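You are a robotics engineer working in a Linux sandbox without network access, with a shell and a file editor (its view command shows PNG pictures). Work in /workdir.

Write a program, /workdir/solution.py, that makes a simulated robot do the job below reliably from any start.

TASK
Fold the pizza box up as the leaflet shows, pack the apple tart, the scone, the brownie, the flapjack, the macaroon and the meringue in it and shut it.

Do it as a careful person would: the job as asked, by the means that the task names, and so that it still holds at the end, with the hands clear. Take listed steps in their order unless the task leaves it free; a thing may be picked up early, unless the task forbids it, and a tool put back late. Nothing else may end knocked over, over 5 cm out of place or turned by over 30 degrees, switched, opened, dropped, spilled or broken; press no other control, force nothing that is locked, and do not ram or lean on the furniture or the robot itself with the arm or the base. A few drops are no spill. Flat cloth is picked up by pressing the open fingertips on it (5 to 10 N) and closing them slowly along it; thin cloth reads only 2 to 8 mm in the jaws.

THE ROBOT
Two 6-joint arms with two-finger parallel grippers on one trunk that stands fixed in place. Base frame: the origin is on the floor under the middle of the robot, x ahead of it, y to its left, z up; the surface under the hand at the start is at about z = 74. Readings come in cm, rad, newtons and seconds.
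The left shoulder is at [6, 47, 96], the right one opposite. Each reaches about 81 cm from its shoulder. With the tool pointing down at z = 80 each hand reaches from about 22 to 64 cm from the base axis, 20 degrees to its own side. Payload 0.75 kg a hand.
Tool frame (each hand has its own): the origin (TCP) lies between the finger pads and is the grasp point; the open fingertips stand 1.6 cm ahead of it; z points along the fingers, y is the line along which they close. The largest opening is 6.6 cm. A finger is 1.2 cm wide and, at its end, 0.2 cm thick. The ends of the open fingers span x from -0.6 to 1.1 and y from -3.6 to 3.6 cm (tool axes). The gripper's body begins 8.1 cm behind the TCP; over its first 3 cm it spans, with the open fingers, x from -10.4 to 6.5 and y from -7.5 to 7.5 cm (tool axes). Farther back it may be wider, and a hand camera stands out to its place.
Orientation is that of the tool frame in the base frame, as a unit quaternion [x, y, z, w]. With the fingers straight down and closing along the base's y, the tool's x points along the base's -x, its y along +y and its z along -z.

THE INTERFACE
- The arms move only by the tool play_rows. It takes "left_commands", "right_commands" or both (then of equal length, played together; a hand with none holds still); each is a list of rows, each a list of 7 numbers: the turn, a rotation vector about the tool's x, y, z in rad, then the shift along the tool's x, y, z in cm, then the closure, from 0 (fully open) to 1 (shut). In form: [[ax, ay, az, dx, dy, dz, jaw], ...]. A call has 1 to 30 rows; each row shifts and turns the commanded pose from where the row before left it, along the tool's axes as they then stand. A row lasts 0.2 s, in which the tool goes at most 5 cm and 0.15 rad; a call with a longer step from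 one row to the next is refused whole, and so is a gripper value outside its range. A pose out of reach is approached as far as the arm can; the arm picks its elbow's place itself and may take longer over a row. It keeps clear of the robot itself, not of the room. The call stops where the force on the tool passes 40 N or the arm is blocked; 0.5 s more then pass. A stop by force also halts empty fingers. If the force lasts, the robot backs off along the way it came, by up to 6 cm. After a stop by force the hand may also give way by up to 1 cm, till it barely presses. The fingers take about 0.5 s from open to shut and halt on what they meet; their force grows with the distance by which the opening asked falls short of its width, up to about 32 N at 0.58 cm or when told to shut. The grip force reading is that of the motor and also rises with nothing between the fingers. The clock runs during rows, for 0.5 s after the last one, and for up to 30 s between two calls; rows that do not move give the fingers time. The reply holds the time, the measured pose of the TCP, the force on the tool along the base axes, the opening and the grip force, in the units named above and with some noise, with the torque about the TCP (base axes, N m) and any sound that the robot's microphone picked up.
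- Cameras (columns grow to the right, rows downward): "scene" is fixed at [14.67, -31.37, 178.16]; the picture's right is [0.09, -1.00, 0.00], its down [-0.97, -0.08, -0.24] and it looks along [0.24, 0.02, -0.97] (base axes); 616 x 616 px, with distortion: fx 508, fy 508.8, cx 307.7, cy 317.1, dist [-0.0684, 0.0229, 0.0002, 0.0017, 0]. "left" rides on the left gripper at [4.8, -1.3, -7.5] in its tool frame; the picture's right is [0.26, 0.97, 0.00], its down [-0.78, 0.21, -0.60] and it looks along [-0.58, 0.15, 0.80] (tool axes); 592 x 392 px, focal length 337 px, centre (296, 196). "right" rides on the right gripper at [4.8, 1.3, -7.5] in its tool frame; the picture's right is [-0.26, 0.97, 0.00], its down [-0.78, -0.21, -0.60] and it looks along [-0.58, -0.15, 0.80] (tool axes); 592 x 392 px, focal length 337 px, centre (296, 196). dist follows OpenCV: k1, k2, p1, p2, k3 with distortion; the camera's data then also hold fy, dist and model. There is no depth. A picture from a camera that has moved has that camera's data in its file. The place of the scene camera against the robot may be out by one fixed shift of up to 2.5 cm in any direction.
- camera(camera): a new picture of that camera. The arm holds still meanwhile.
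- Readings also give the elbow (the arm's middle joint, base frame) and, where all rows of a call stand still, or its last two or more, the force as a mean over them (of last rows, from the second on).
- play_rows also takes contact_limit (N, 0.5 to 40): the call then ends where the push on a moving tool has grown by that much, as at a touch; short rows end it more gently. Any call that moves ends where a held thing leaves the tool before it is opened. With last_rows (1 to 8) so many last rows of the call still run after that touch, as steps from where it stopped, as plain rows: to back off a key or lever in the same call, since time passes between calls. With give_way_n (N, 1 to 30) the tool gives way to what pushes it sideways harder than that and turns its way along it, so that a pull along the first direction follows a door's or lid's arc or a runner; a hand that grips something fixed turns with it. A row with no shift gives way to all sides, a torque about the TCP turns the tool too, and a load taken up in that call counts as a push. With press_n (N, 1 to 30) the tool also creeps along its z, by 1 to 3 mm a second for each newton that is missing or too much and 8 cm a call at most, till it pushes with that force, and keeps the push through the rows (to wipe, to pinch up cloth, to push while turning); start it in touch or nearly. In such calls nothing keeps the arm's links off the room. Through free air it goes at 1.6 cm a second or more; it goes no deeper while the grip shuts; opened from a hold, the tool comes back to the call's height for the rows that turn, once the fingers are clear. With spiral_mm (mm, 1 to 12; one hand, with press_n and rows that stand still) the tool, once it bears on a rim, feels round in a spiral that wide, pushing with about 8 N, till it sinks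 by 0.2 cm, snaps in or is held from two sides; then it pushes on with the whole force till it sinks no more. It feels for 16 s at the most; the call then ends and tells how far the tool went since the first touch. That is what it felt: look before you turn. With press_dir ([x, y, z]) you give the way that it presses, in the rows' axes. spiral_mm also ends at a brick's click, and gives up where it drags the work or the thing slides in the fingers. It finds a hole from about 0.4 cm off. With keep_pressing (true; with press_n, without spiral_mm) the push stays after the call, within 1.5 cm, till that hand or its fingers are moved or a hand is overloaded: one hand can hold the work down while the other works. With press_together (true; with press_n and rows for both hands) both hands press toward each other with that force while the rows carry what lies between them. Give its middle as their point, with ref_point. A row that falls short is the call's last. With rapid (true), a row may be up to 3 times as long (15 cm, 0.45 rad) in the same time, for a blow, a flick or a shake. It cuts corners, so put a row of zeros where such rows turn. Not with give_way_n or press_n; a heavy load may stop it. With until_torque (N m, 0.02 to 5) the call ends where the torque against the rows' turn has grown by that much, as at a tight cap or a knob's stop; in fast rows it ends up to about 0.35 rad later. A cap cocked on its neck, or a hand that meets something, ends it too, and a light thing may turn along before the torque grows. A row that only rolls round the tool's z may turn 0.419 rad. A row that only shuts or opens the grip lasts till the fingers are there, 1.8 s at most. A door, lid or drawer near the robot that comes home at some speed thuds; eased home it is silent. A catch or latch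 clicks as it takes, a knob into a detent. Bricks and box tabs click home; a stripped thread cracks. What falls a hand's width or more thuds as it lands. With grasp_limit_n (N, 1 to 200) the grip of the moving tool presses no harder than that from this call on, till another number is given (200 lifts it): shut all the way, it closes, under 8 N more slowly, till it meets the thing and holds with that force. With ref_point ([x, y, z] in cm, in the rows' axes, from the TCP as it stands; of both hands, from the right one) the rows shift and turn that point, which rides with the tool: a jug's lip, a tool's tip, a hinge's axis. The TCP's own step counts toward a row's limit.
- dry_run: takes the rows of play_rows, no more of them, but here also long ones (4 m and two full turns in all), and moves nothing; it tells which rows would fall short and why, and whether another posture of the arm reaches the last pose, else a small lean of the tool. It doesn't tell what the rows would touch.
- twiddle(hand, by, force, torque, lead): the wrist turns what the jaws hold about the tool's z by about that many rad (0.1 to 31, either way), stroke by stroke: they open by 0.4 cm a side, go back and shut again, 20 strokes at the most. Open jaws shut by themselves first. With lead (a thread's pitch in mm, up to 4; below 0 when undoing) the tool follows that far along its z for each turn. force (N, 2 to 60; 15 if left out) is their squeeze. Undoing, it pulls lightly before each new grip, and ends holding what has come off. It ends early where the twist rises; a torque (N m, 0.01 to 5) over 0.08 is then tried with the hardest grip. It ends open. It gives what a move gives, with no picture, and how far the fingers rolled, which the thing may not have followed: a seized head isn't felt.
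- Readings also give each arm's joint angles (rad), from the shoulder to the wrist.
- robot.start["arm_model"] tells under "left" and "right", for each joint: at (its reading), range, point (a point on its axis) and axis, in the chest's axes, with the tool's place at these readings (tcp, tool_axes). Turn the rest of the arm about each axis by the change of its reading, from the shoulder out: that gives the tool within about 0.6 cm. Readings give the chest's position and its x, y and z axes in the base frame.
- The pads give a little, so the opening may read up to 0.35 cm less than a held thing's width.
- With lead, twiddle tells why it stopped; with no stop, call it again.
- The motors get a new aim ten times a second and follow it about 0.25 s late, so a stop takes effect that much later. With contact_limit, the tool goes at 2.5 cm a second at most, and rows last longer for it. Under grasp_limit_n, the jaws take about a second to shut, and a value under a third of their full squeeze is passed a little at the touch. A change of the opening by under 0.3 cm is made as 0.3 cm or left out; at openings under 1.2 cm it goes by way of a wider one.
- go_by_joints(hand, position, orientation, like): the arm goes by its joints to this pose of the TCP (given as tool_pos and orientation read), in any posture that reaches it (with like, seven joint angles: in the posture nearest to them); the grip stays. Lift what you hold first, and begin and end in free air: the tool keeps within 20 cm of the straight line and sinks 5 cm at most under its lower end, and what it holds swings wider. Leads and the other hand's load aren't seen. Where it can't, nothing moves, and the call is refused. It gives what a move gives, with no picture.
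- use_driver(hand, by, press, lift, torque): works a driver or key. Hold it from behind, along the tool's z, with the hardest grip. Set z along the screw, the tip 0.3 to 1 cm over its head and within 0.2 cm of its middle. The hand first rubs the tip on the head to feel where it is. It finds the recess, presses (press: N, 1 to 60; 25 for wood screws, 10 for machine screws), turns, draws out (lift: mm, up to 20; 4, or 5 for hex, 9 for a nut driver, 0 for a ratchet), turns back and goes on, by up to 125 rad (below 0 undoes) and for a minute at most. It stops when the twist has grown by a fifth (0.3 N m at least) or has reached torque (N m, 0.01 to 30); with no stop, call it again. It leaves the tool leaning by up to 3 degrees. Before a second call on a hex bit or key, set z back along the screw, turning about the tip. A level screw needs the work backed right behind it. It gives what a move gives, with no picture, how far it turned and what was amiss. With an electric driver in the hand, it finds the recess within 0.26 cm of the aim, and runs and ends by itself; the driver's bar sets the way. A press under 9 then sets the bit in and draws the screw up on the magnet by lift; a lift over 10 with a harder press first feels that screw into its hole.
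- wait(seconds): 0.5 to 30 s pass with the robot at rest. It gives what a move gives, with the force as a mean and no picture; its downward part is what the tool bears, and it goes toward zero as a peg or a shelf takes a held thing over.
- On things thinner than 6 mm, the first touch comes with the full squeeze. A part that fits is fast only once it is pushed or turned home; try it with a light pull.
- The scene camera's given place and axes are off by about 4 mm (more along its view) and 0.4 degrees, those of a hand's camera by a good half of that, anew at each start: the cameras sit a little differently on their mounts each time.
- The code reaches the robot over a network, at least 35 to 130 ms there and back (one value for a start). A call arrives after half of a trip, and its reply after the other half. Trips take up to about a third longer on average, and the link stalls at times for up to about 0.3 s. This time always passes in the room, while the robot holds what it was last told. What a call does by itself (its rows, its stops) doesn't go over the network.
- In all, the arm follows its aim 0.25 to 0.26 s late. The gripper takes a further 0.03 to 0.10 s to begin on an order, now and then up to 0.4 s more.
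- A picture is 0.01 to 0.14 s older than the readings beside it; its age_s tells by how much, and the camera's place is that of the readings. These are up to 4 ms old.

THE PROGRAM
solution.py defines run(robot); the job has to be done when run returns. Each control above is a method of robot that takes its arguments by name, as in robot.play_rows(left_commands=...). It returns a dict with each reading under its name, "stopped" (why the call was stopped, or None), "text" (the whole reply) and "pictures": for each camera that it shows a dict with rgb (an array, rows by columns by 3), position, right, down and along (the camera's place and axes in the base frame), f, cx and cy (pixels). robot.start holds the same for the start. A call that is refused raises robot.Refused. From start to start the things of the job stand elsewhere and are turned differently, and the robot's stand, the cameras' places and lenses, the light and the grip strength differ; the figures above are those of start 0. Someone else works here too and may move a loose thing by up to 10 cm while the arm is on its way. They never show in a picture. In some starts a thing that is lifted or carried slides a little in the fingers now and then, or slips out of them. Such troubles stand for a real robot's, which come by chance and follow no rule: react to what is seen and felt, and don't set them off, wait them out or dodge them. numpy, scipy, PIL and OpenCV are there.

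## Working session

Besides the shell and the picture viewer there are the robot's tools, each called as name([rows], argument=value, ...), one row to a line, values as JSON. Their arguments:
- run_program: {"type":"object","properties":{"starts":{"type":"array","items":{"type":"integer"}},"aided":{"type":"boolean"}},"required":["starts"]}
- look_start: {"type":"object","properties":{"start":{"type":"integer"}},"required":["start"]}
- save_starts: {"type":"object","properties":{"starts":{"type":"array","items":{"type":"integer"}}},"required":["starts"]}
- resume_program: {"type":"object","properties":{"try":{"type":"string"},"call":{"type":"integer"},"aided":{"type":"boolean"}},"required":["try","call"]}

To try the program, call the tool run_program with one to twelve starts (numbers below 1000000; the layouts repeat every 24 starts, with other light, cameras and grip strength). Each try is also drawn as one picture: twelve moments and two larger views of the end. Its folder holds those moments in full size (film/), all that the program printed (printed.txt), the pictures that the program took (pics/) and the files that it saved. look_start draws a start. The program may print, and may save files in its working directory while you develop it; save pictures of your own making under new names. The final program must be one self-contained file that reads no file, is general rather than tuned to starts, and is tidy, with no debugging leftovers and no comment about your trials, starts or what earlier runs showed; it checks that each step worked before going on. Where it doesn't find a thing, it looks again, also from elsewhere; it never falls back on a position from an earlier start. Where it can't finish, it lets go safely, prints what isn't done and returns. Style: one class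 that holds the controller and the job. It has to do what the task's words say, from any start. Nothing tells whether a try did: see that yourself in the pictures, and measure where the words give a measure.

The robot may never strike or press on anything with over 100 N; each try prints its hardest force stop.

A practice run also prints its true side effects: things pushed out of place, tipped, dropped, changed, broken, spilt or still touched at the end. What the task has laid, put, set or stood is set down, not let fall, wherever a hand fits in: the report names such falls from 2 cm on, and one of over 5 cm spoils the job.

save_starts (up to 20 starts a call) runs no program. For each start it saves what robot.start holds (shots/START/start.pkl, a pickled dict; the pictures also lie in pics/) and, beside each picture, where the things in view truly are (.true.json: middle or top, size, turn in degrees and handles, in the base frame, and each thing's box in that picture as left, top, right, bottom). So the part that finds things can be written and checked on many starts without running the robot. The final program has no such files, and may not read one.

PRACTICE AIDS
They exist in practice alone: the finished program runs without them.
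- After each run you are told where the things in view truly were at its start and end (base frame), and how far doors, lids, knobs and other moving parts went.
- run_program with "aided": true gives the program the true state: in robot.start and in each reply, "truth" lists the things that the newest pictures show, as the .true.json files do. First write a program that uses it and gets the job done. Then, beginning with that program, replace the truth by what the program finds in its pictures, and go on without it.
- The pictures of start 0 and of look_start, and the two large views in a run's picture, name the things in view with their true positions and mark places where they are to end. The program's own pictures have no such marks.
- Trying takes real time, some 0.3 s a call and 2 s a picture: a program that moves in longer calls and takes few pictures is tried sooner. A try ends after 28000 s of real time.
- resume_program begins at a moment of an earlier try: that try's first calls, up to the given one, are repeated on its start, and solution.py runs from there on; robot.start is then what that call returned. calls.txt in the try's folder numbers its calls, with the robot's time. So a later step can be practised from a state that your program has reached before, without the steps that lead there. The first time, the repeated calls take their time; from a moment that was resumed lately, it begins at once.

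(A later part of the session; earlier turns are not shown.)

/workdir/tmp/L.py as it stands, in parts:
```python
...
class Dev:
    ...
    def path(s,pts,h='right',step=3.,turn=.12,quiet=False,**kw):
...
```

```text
truly, at the end (base frame, cm): pizza box middle [40.6, -9.0, 74.1], turned -170.0 degrees; apple tart middle [47.2, -12.4, 75.2], turned -112.0 degrees; pizza box inside top [40.6, -9.2, 74.3], turned -170.0 degrees; scone middle [41.0, -13.5, 75.5], turned -76.0 degrees; brownie middle [34.2, -6.6, 75.3], turned -80.0 degrees; flapjack middle [35.5, -14.4, 75.2], turned 10.0 degrees; macaroon middle [45.2, -4.8, 75.5], turned -156.0 degrees; meringue middle [39.8, -5.7, 75.5], turned -117.0 degrees; pizza box wall top middle [38.8, 0.6, 79.2], turned to 89.9 degrees (shut 90.0, open 0.0); pizza box front wall middle [38.8, 1.0, 76.7], turned to 89.4 degrees (shut 90.0, open 0.0); pizza box inner wall middle [38.9, 0.3, 76.7], turned to 89.3 degrees (shut 90.0, open 0.0); pizza box lid flap middle [39.0, -0.2, 76.4], turned to 85.4 degrees (shut 90.0, open 0.0)
truly, parts that move: pizza box front wall turns from 90 (shut) to 0 (open) degrees: -0 at the start, -1.3 to 94.5 on the way, 89.4 at the end; pizza box wall top turns from 90 (shut) to 0 (open) degrees: -0 at the start, -0 to 90 on the way, 89.9 at the end; pizza box right side turns from 90 (shut) to 0 (open) degrees: 0 at the start, 0 to 159.8 on the way, 90.4 at the end; pizza box inner wall turns from 90 (shut) to 0 (open) degrees: 0 at the start, 0 to 111.1 on the way, 89.3 at the end; pizza box right front ear turns from 90 (shut) to 0 (open) degrees: -0 at the start, -74.6 to 154.8 on the way, 89.6 at the end; pizza box left side turns from 90 (shut) to 0 (open) degrees: 0 at the start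, 0 to 161.5 on the way, 90.6 at the end; pizza box left front ear turns from 90 (shut) to 0 (open) degrees: -0 at the start, -74.7 to 153 on the way, 89.6 at the end; pizza box back wall turns from 90 (shut) to 0 (open) degrees: -0 at the start, -0.8 to 90.5 on the way, 87.6 at the end
The box is folded, packed and shut.

start 103: the program ran to its end; ended at 1937 s after 1208 calls; force stops 2, the hardest at 42 N; side effects: none; picture: runs/099_start103/film.png
truly, at the start (base frame, cm): pizza box middle [36.7, -32.5, 74.1], turned 166.0 degrees; apple tart middle [34.5, 7.5, 74.9], turned -68.0 degrees; pizza box inside top [36.7, -32.7, 74.3], turned 166.0 degrees; scone middle [35.8, -6.1, 75.2], turned -57.0 degrees; brownie middle [43.7, 4.6, 75.0], turned -94.0 degrees; flapjack middle [44.4, -5.8, 74.9], turned -12.0 degrees; macaroon middle [58.6, 3.4, 75.2], turned -65.0 degrees; meringue middle [50.7, 2.9, 75.2], turned -76.0 degrees; pizza box front wall middle [39.7, -20.2, 74.1], turned to -0.0 degrees (shut 90.0, open 0.0); pizza box wall top middle [40.4, -17.5, 74.1], turned to -0.0 degrees (shut 90.0, open 0.0); pizza box right front ear middle [27.9, -17.3, 74.1], turned to -0.0 degrees (shut 90.0, open 0.0); pizza box inner wall middle [41.0, -14.7, 74.1], turned to 0.0 degrees (shut 90.0, open 0.0); pizza box right side middle [24.9, -29.6, 74.1], turned to 0.0 degrees (shut 90.0, open 0.0); pizza box left front ear middle [51.5, -23.0, 74.1], turned to -0.0 degrees (shut 90.0, open 0.0); pizza box left side middle [48.5, -35.4, 74.1], turned to 0.0 degrees (shut 90.0, open 0.0); pizza box back wall middle [33.7, -44.8, 74.1], turned to -0.0 degrees (shut 90.0, open 0.0)
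truly, at the end (base frame, cm): pizza box middle [41.7, -10.0, 74.1], turned -171.0 degrees; apple tart middle [47.7, -13.5, 75.2], turned -118.0 degrees; pizza box inside top [41.7, -10.2, 74.3], turned -171.0 degrees; scone middle [36.5, -15.3, 75.5], turned -108.0 degrees; brownie middle [35.4, -7.3, 75.3], turned -171.0 degrees; flapjack middle [42.4, -14.3, 75.2], turned 8.0 degrees; macaroon middle [47.0, -5.6, 75.5], turned -128.0 degrees; meringue middle [41.1, -6.4, 75.5], turned -142.0 degrees; pizza box wall top middle [40.2, -0.3, 79.2], turned to 88.8 degrees (shut 90.0, open 0.0); pizza box front wall middle [40.2, 0.1, 76.7], turned to 89.4 degrees (shut 90.0, open 0.0); pizza box inner wall middle [40.3, -0.6, 76.7], turned to 90.4 degrees (shut 90.0, open 0.0); pizza box lid flap middle [40.3, -1.1, 76.4], turned to 85.4 degrees (shut 90.0, open 0.0)
truly, parts that move: pizza box front wall turns from 90 (shut) to 0 (open) degrees: -0 at the start, -0.1 to 95.7 on the way, 89.4 at the end; pizza box wall top turns from 90 (shut) to 0 (open) degrees: -0 at the start, -0.2 to 89.1 on the way, 88.8 at the end; pizza box right front ear turns from 90 (shut) to 0 (open) degrees: -0 at the start, -72.8 to 154.9 on the way, 89.6 at the end; pizza box inner wall turns from 90 (shut) to 0 (open) degrees: 0 at the start, -0.1 to 115.9 on the way, 90.4 at the end; pizza box right side turns from 90 (shut) to 0 (open) degrees: 0 at the start, 0 to 159.2 on the way, 89.7 at the end; pizza box left front ear turns from 90 (shut) to 0 (open) degrees: -0 at the start, -75 to 154.6 on the way, 86.7 at the end; pizza box left side turns from 90 (shut) to 0 (open) degrees: 0 at the start, 0 to 159.8 on the way, 90.9 at the end; pizza box back wall turns from 90 (shut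) to 0 (open) degrees: -0 at the start, -0.9 to 90.5 on the way, 87.6 at the end
The box is folded, packed and shut.
```

```bash
cd /workdir; cmp solution.py final/job.py && cp final/job.py final/job_099.py; ls runs/099_start97 runs/099_start97/film; for s in 93 94 97; do ls runs/099_start$s/pics | grep -c png; done; ls runs/099_start93/pics | grep -v json | tr '\n' ' '
```

```text
runs/099_start97:
calls.txt
film
film.png
pics
printed.txt
solution.py

runs/099_start97/film:
00_0s.png
01_142s.png
02_428s.png
03_589s.png
04_863s.png
05_1005s.png
06_1205s.png
07_1380s.png
08_1486s.png
09_1655s.png
10_1746s.png
11_1946s.png
57
147
151
000_left.png 000_right.png 000_scene.png 004_scene.png 007_right.png 011_right.png 015_right.png 018_right.png 022_right.png 025_right.png 029_right.png 033_right.png 036_scene.png 037_scene.png 041_right.png 078_scene.png 081_right.png 108_scene.png 111_right.png 127_scene.png 130_right.png 148_scene.png 151_right.png 168_scene.png 171_right.png 174_scene.png 183_scene.png 184_scene.png 187_right.png 218_scene.png 221_right.png 248_scene.png 251_right.png 264_scene.png 267_right.png 283_scene.png 286_right.png 287_scene.png 291_right.png 306_scene.png 310_right.png 311_scene.png 315_right.png 330_scene.png 332_scene.png 333_scene.png 335_scene.png 338_right.png 339_scene.png 341_scene.png 342_scene.png 344_scene.png 347_right.png 349_scene.png 350_scene.png 352_scene.png 355_right.png 
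```

View /workdir/runs/099_start93/film.png

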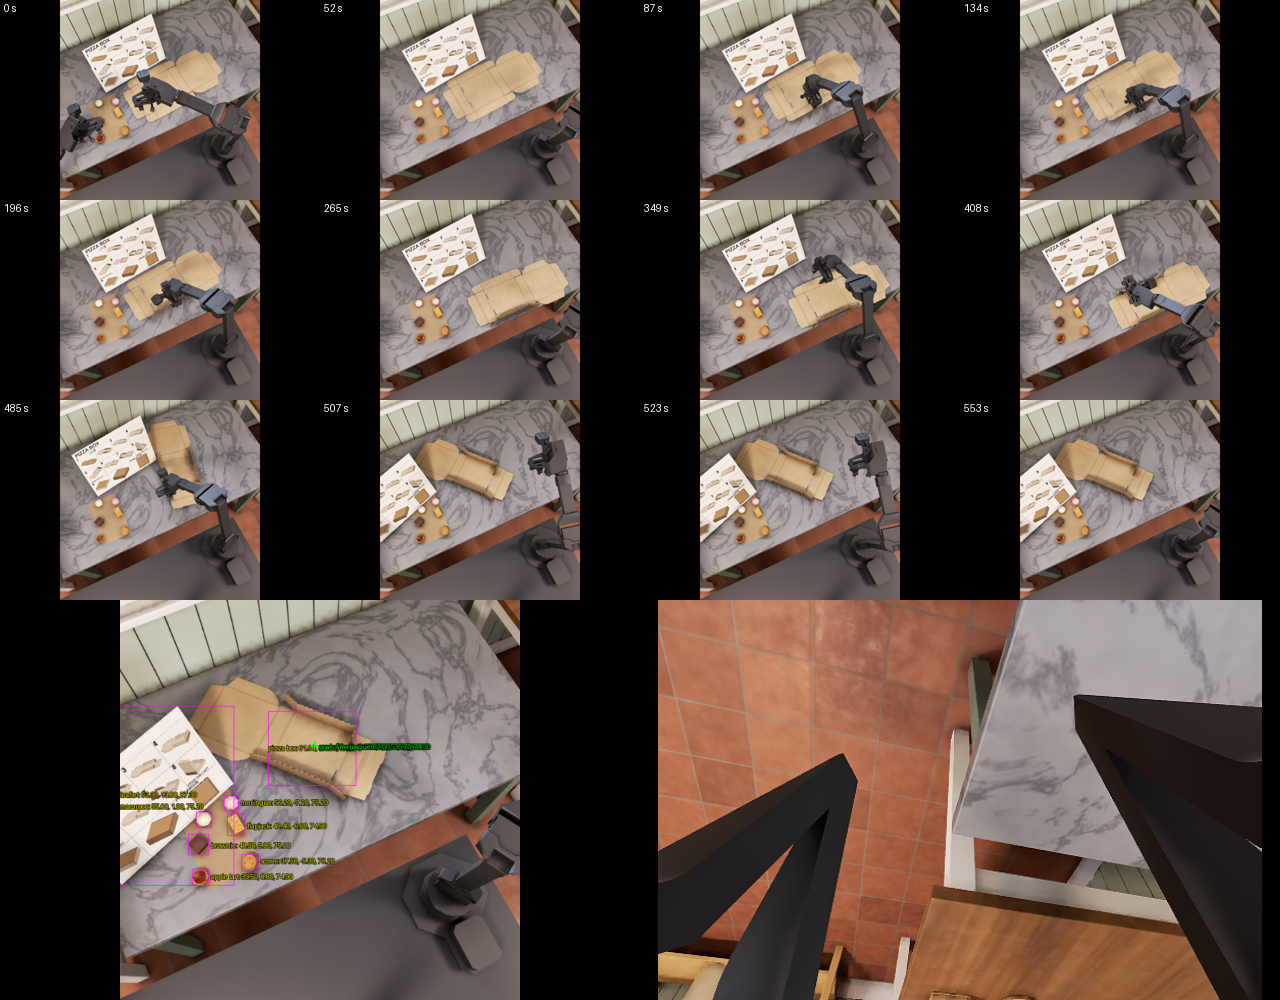

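View /workdir/runs/099_start94/film.png

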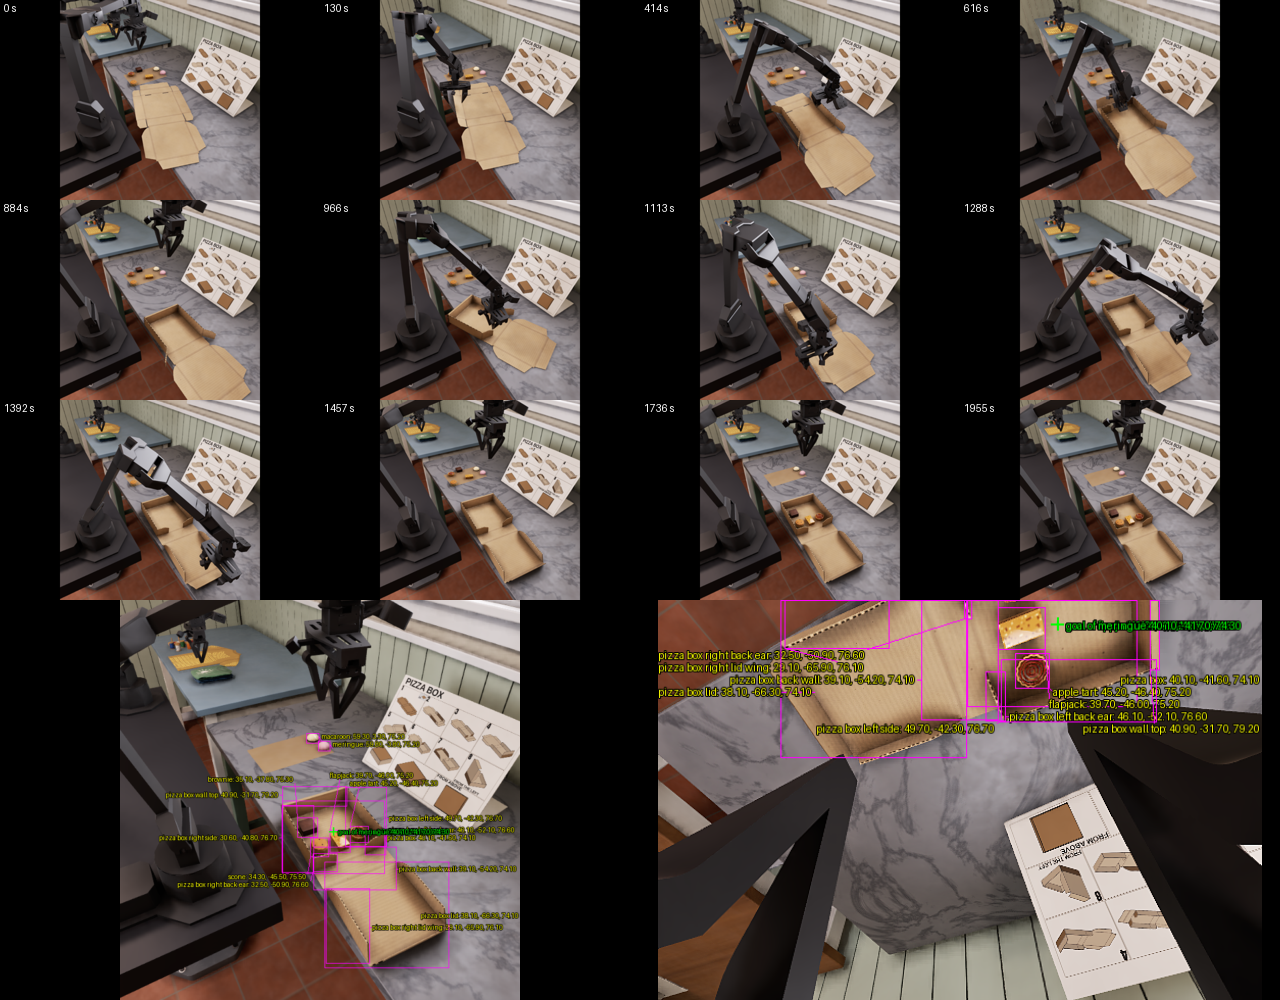

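```bash
cd /workdir; python3 - <<'E'
import cv2,numpy as np,glob,os
def sheet(fs,cols,out,w=420):
    ims=[]
    for f in fs:
        im=cv2.imread(f); im=cv2.resize(im,(w,int(im.shape[0]*w/im.shape[1])),interpolation=cv2.INTER_AREA); cv2.putText(im,os.path.basename(f),(4,16),0,0.5,(0,255,255),2); ims.append(im)
    h=max(i.shape[0] for i in ims); M=np.zeros((h*-(-len(ims)//cols),w*cols,3),np.uint8)
    for k,i in enumerate(ims): M[k//cols*h:k//cols*h+i.shape[0],k%cols*w:k%cols*w+w]=i
    cv2.imwrite(out,M)
P='runs/099_start93/pics/'
sheet([P+n+'.png' for n in '283_scene 286_right 287_scene 291_right 306_scene 310_right 311_scene 315_right 330_scene'.split()],3,'tmp/a93.png')
fs=sorted(glob.glob('runs/099_start94/pics/*.png'),key=lambda f:int(os.path.basename(f).split('_')[0]))
print([os.path.basename(f)[:-4] for f in fs[-62:]])
E
sed -n '250,325p' runs/099_start93/calls.txt | tr '\n' ';'; cat runs/099_start93/pics/315_right.json | head -c 600
```

```text
['723_right', '724_scene', '727_right', '752_scene', '755_right', '775_scene', '778_right', '790_scene', '793_right', '807_scene', '810_right', '811_scene', '815_right', '847_scene', '850_right', '874_scene', '877_right', '891_scene', '894_right', '910_scene', '913_right', '914_scene', '917_right', '949_scene', '952_right', '975_scene', '978_right', '990_scene', '993_right', '995_scene', '998_right', '1001_left', '1004_left', '1007_left', '1010_left', '1013_left', '1016_left', '1020_right', '1034_right', '1050_right', '1066_left', '1081_right', '1097_right', '1110_right', '1124_right', '1137_right', '1150_right', '1163_right', '1175_right', '1186_scene', '1189_right', '1203_right', '1217_right', '1231_right', '1244_right', '1258_right', '1270_right', '1283_right', '1295_right', '1309_right', '1323_right', '1336_right']
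250 407.9 s wait;251 408.0 s camera;252 408.3 s camera;253 415.1 s play_rows;254 419.1 s play_rows;255 420.3 s wait;256 420.4 s camera;257 424.6 s play_rows;258 425.8 s play_rows;259 426.8 s play_rows;260 427.9 s play_rows;261 430.7 s play_rows;262 433.6 s play_rows;263 436.2 s play_rows;264 438.5 s play_rows;265 440.7 s play_rows;266 443.0 s play_rows;267 445.6 s play_rows;268 448.3 s play_rows;269 450.1 s play_rows;270 450.3 s camera;271 457.0 s play_rows;272 458.1 s play_rows;273 459.2 s wait;274 459.3 s camera;275 459.9 s camera;276 466.7 s play_rows;277 467.6 s play_rows;278 468.7 s wait;279 468.8 s camera;280 473.9 s play_rows;281 474.9 s play_rows;282 475.9 s play_rows;283 477.1 s play_rows;284 479.7 s play_rows;285 482.4 s play_rows;286 485.1 s play_rows;287 487.3 s play_rows;288 489.5 s play_rows;289 491.8 s play_rows;290 494.4 s play_rows;291 497.3 s play_rows;292 499.2 s play_rows;293 499.3 s camera;294 503.6 s play_rows;295 503.8 s camera;296 504.1 s camera;297 506.9 s play_rows;298 507.1 s camera;299 510.9 s play_rows;300 512.1 s wait;301 512.2 s camera;302 513.0 s camera;303 519.7 s play_rows;304 519.9 s camera;305 520.1 s camera;306 522.9 s play_rows;307 523.1 s camera;308 526.7 s play_rows;309 527.9 s wait;310 528.0 s camera;311 534.8 s play_rows;312 534.9 s camera;313 535.1 s camera;314 538.0 s play_rows;315 538.1 s camera;316 541.8 s play_rows;317 542.9 s wait;318 543.1 s camera;319 544.6 s play_rows;320 545.4 s play_rows;321 546.2 s play_rows;322 547.1 s play_rows;323 552.7 s play_rows;{"position": [33.51, -32.6, 100.44], "right": [0.197, 0.9761, -0.0918], "down": [0.7995, -0.1056, 0.5913], "along": [0.5675, -0.1899, -0.8012], "f": 337.1, "cx": 296.0, "cy": 196.0, "age_s": 0.091}
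```

View /workdir/tmp/a93.png

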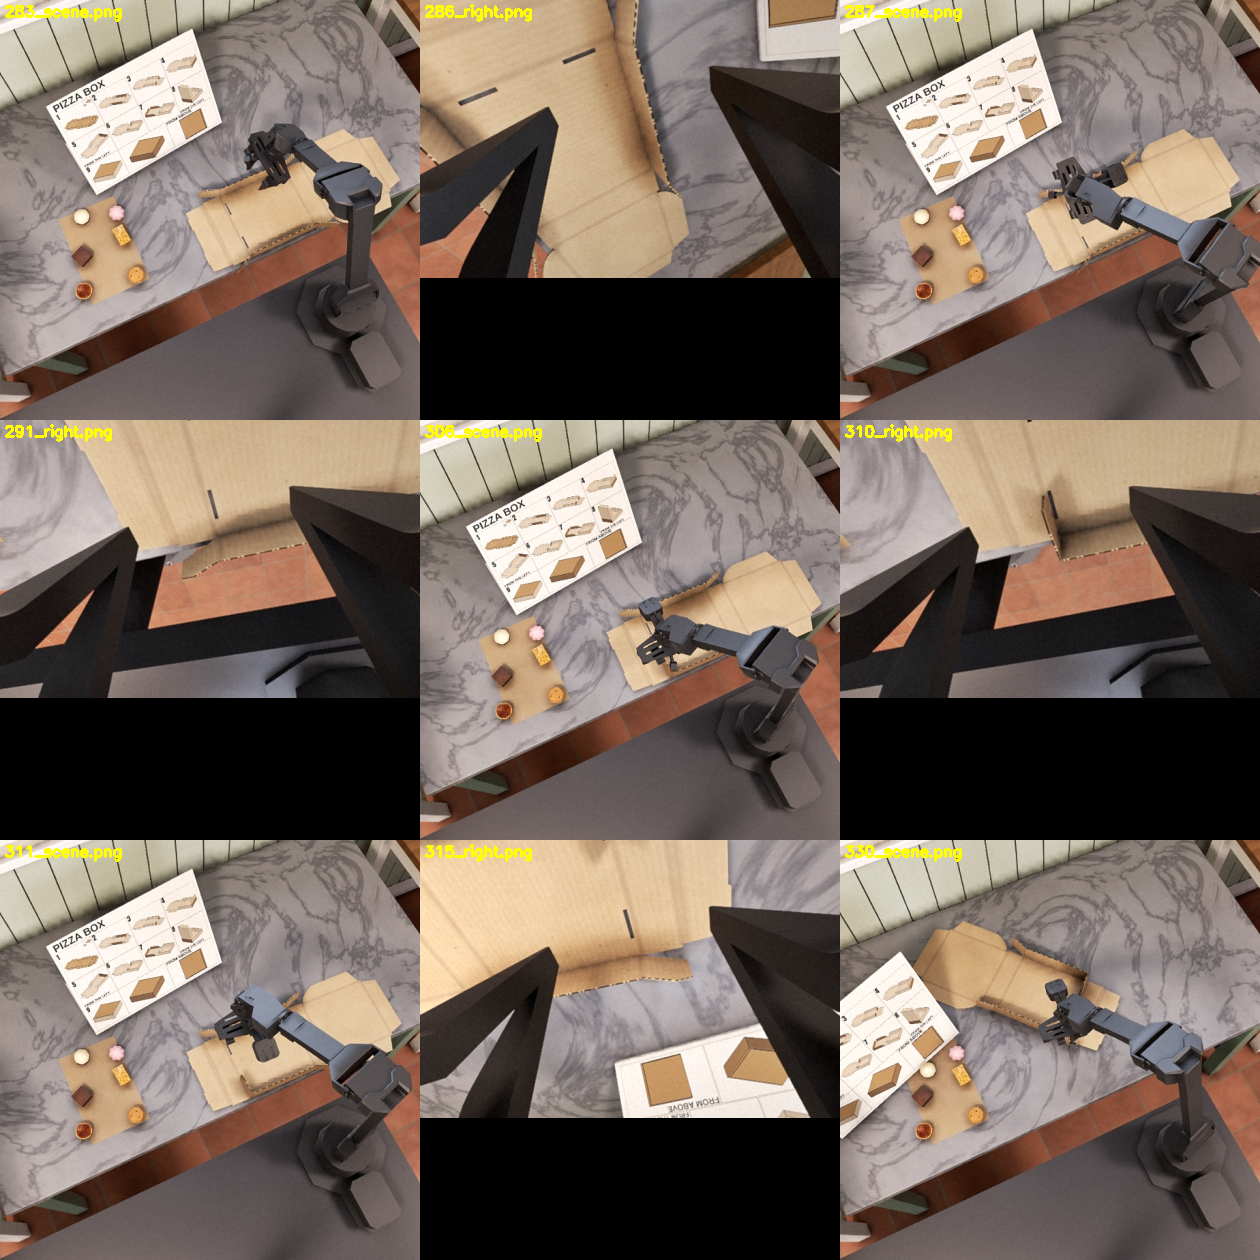

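```bash
cd /workdir; cat > dev/sheet.py <<'E'
import cv2,numpy as np,glob,os
def sheet(fs,cols,out,w=420):
    ims=[]
    for f in fs:
        im=cv2.imread(f); im=cv2.resize(im,(w,int(im.shape[0]*w/im.shape[1])),interpolation=cv2.INTER_AREA); cv2.putText(im,f.split('_start')[1].split('/')[0]+' '+os.path.basename(f),(4,16),0,0.5,(0,255,255),2); ims.append(im)
    h=max(i.shape[0] for i in ims); M=np.zeros((h*-(-len(ims)//cols),w*cols,3),np.uint8)
    for k,i in enumerate(ims): M[k//cols*h:k//cols*h+i.shape[0],k%cols*w:k%cols*w+w]=i
    cv2.imwrite(out,M)
def pics(d): return sorted(glob.glob(d+'/pics/*.png'),key=lambda f:int(os.path.basename(f).split('_')[0]))
E
python3 - <<'E'
import sys; sys.path.insert(0,'dev')
from sheet import *
fs=pics('runs/099_start94'); sheet(fs[-20:],4,'tmp/a94.png',380)
import re,glob
out=[]
for f in sorted(glob.glob('runs/09[3-5]*/log.txt')):
    L=open(f).read().split('\n')
    for i,l in enumerate(L):
        if l.startswith('-- swing_ear'):
            blk=[]
            for m in L[i+1:i+30]:
                if ' off:' in m: break
                if ' box ' in m and ' op ' in m: blk.append(m)
            y=[float(re.search(r' box [-\d.]+,[-\d.]+,([\d.]+)',m).group(1)) for m in blk]
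            F=[int(re.search(r'F\[([^\]]*)\]',m).group(1).split()[2]) for m in blk]
            out.append((max(abs(v-y[0]) for v in y),f.split('/')[1],l[13:30],[round(v-y[0]) for v in y],F))
out.sort(reverse=True); print(len(out))
for o in out[:14]: print(o[1:],)
for n in ('right front','left front','right back','left back'): print(n,np.percentile([o[0] for o in out if o[2].startswith(n)],[50,90,100]))
E
grep -h -A14 "swing_ear left front" runs/09*_start69/log.txt runs/095_start84/log.txt | cut -c1-190 | head -34
```

```text
153
('093_start62', 'left back ear 161', [0, 0, 0, -20, 302, 261, 230, 197, 196, 216, 217], [1, 2, 9, 6, 6, 8, 8, 4, 6, 12, 5])
('093_start62', 'left back ear 158', [0, 0, 0, -13, -54, -93, -126, -161, -161, -152, -142], [3, 2, 10, 3, 5, 5, 13, 14, 8, 4, 4])
('093_start65', 'left front ear 15', [0, 0, 0, 0, 0, 1, 28, 59, 60, 31, -1], [1, 4, 10, 4, 6, 6, 12, 4, 7, 2, 0])
('093_start61', 'left front ear 15', [0, 0, 0, 0, 0, 0, 26, 59, 59, 30, -1], [1, 1, 9, 4, 5, 8, 6, 9, 9, 3, 2])
('093_start62', 'left front ear 15', [0, 0, 0, -1, -1, 0, 27, 52, 52, 32, -1], [2, 2, 12, 6, 2, 5, 8, 7, 10, 2, 0])
('094_start76', 'right back ear 15', [0, 0, 0, 21, 24, 44, 44, 44, 44, 44, 44], [2, 3, -1, 1, 4, 4, 4, 8, 9, 18, 9])
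('093_start64', 'left front ear 15', [0, 0, 0, 0, 0, -1, 26, 44, 44, 31, -1], [1, 1, 8, 5, 5, 6, 7, 8, 9, 2, 1])
('095_start88', 'right back ear 15', [0, 0, 0, 0, 1, 19, 42, 43, 43, 43, 41], [2, 2, 2, 2, 8, 9, 0, 7, 10, 19, 8])
('093_start65', 'right front ear 1', [0, 0, 0, 0, 0, 0, -28, -39, -39, -32, 1], [1, 4, 11, 6, 5, 0, 2, -1, 2, 23, 0])
('094_start75', 'right back ear 15', [0, 0, 0, 9, 29, 39, 39, 39, 39, 39, 39], [1, 3, 0, 0, 3, 2, 7, 10, 10, 17, 10])
('093_start64', 'right front ear 1', [0, 0, 0, 0, 0, 0, -27, -37, -37, -32, 1], [2, 2, 9, 3, 8, -1, 1, 0, 0, 21, 3])
('093_start69', 'right front ear 1', [0, 0, 0, 0, 0, 0, -27, -36, -35, -32, 0], [1, 2, 8, 5, 7, 0, 2, 0, 2, 23, 3])
('095_start79', 'right back ear 15', [0, 0, 0, 2, 4, 10, 30, 30, 30, 31, 31], [2, 2, 2, 1, 9, 10, 2, 6, 13, 9, 8])
('095_start76', 'right back ear 15', [0, 0, 0, 8, 11, 15, 24, 24, 24, 24, 24], [2, 2, 0, 1, 8, 9, 1, 5, 13, 17, 5])
right front [ 1.   16.26 39.  ]
left front [ 1.4 27.3 59.8]
right back [ 3.5  20.82 44.5 ]
left back [  3.3   7.7 301.5]
-- swing_ear left front ear 156 t=457
293 astride: op 2.95/0 F[1 1 1] M[0. 0.1 -0. ] [0. -4.1 3.1][-2.7 -3.1 3. ] box 39.6,-43.7,182.4 Rs=95 Rfe=94 Ls=89 Lbe=-20 Lfe=-19
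294 gripped: op 0.18/33 F[1 1 4] M[-0.1 0.2 0. ] [-1.3 -3.6 3. ][-1.4 -3.6 3. ] box 39.6,-43.7,182.4 Rs=95 Rfe=94 Ls=89 Lbe=-20 Lfe=-20
295 ear -20 2.99: op 0.18/33 F[2 2 12] M[-0.2 0.1 -0. ] [-1.2 -3.7 3. ][-1.4 -3.6 3. ] box 39.6,-43.7,182.4 z74.3 t1 Rs=95 Rfe=94 Ls=89 Lbe=-20 Lfe=-19
296 ear 18 2.83: op 0.18/33 F[7 2 3] M[0. -0. 0.] [1.4 -3.6 2.9][1.2 -3.7 2.9] box 39.4,-43.8,182.3 z74.3 t1 Rs=95 Rfe=94 Ls=90 Lbe=-20 Lfe=19
297 ear 57 2.70: op 0.18/34 F[5 3 4] M[-0. -0.2 0. ] [3.3 -2. 3. ][3.2 -2.2 3. ] box 39.4,-43.8,182.2 Rs=95 Rfe=94 Ls=91 Lbe=-20 Lfe=57
298 ear 95 2.61: op 0.18/33 F[5 2 5] M[-0. -0.2 -0. ] [3.8 0.4 2.9][3.8 0.2 2.9] box 39.4,-43.8,182.4 Rs=95 Rfe=94 Ls=92 Lbe=-20 Lfe=95
299 ear 125 2.79: op 0.20/33 F[-6 0 16] M[0.1 -0.4 -0. ] [3.2 2.2 2.9][3.3 2. 2.9] box 39.4,-43.8,182.4 Rs=95 Rfe=94 Ls=92 Lbe=-20 Lfe=125
300 ear 156 2.89: op 0.21/32 F[-4 0 13] M[-0.3 -0.3 -0.1] [1.6 3.4 2.9][1.8 3.4 2.9] box 39.4,-43.8,182.4 Rs=95 Rfe=94 Ls=93 Lbe=-20 Lfe=156
301 ear 156 2.82: op 0.20/33 F[-2 0 6] M[-0.3 -0.2 -0. ] [1.6 3.4 2.9][1.8 3.4 2.9] box 39.4,-43.8,182.4 Rs=95 Rfe=94 Ls=92 Lbe=-20 Lfe=156
302 ear 124 2.67: op 0.20/33 F[5 2 3] M[0. -0.1 -0. ] [3.1 2.1 2.9][3.2 2. 2.9] box 39.3,-43.9,182.5 Rs=95 Rfe=94 Ls=91 Lbe=-20 Lfe=124
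303 ear 92 2.57: op 0.18/33 F[-2 0 5] M[0.1 -0.3 0. ] [3.9 0.2 2.9][3.9 0. 2.9] box 39.3,-43.9,182.5 Rs=95 Rfe=94 Ls=92 Lbe=-20 Lfe=93
304 off: op 2.48/0 F[0 0 -3] M[0. -0.1 0. ] [3.7 1.3 6.4][3.8 -1.2 6.4] box 39.3,-43.9,182.5 Rs=95 Rfe=94 Ls=89 Lbe=-20 Lfe=87
305 SCENE34 a0 q 0.81 n 198 err [-0.16 -0.01] 0.3 Fw=0 Lid=0 
308 LOOK35 q 0.81 err [-0.01  0.01] 0.1 Lfe=85/87 Ls=91/89
--
-- swing_ear left front ear 156 t=498
294 astride: op 2.96/0 F[0 1 1] M[-0. 0.1 0. ] [-1.1 -4.1 3.1][-3.5 -2.3 3.1] box 41.6,-43.8,178.6 Ls=92 Rs=88 Lfe=-36 Rfe=86
295 gripped: op 0.19/33 F[-2 -1 2] M[-0.3 -0.1 0. ] [-2.2 -3.2 2.9][-2.4 -3.1 2.9] box 41.6,-43.8,178.7 Ls=92 Rs=88 Lfe=-37 Rfe=86
296 ear -37 -0.05: op 0.19/33 F[3 1 11] M[-0.2 0.1 0. ] [-2.3 -3.3 2.8][-2.4 -3.2 2.8] box 41.6,-43.8,178.7 Ls=90 Rs=88 Lfe=-36 Rfe=86
297 ear 5 0.05: op 0.19/33 F[6 2 5] M[-0.2 0. 0. ] [0.4 -4. 2.9][0.2 -4. 2.9] box 41.5,-43.9,178.6 Ls=90 Rs=88 Lfe=5 Rfe=86
298 ear 47 0.17: op 0.19/33 F[3 2 4] M[-0. -0.2 -0. ] [2.9 -2.8 2.8][2.8 -2.9 2.8] box 41.5,-43.9,178.6 Ls=90 Rs=88 Lfe=46 Rfe=86
299 ear 89 0.17: op 0.19/33 F[4 2 -3] M[0. -0.1 -0. ] [3.8 -0.2 3. ][3.8 -0.4 3. ] box 41.6,-43.9,179.3 Ls=87 Rs=88 Lfe=88 Rfe=86
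300 ear 122 0.17: op 0.19/33 F[2 1 4] M[0. -0. -0.] [3.3 2. 2.8][3.4 1.8 2.8] box 41.5,-44.0,179.7 Ls=90 Rs=88 Lfe=121 Rfe=86
301 ear 156 0.03: op 0.19/33 F[-8 -2 14] M[-0.3 -0.1 -0.1] [1.6 3.5 2.8][1.8 3.4 2.8] box 41.5,-44.0,179.7 Ls=90 Rs=88 Lfe=154 Rfe=86
302 ear 156 0.06: op 0.19/33 F[-4 0 8] M[-0.3 0. -0.1] [1.6 3.5 2.8][1.8 3.4 2.8] box 41.5,-44.0,179.7 Ls=90 Rs=88 Lfe=154 Rfe=86
303 ear 122 0.06: op 0.19/33 F[-1 0 0] M[0.1 -0.1 -0. ] [3.2 2. 2.8][3.3 1.8 2.8] box 41.5,-44.1,179.8 Ls=89 Rs=88 Lfe=120 Rfe=86
304 ear 88 0.06: op 0.19/33 F[-3 -2 0] M[0.1 -0.1 0. ] [3.7 -0.2 3.2][3.7 -0.4 3.2] box 41.8,-44.1,179.3 Ls=87 Rs=88 Lfe=87 Rfe=86
305 off: op 2.48/0 F[1 0 -2] M[0.1 -0.1 0. ] [4. 0.9 6.4][3.9 -1.5 6.4] box 41.8,-44.1,179.4 Ls=87 Rs=88 Lfe=86 Rfe=86
306 SCENE33 a0 q 0.86 n 162 err [0.01 0.  ] 0.1 Fw=0 Lid=0 
309 LOOK34 q 0.82 err [-0.04  0.07] 0.0 Lfe=85/86 Ls=88/87 
```

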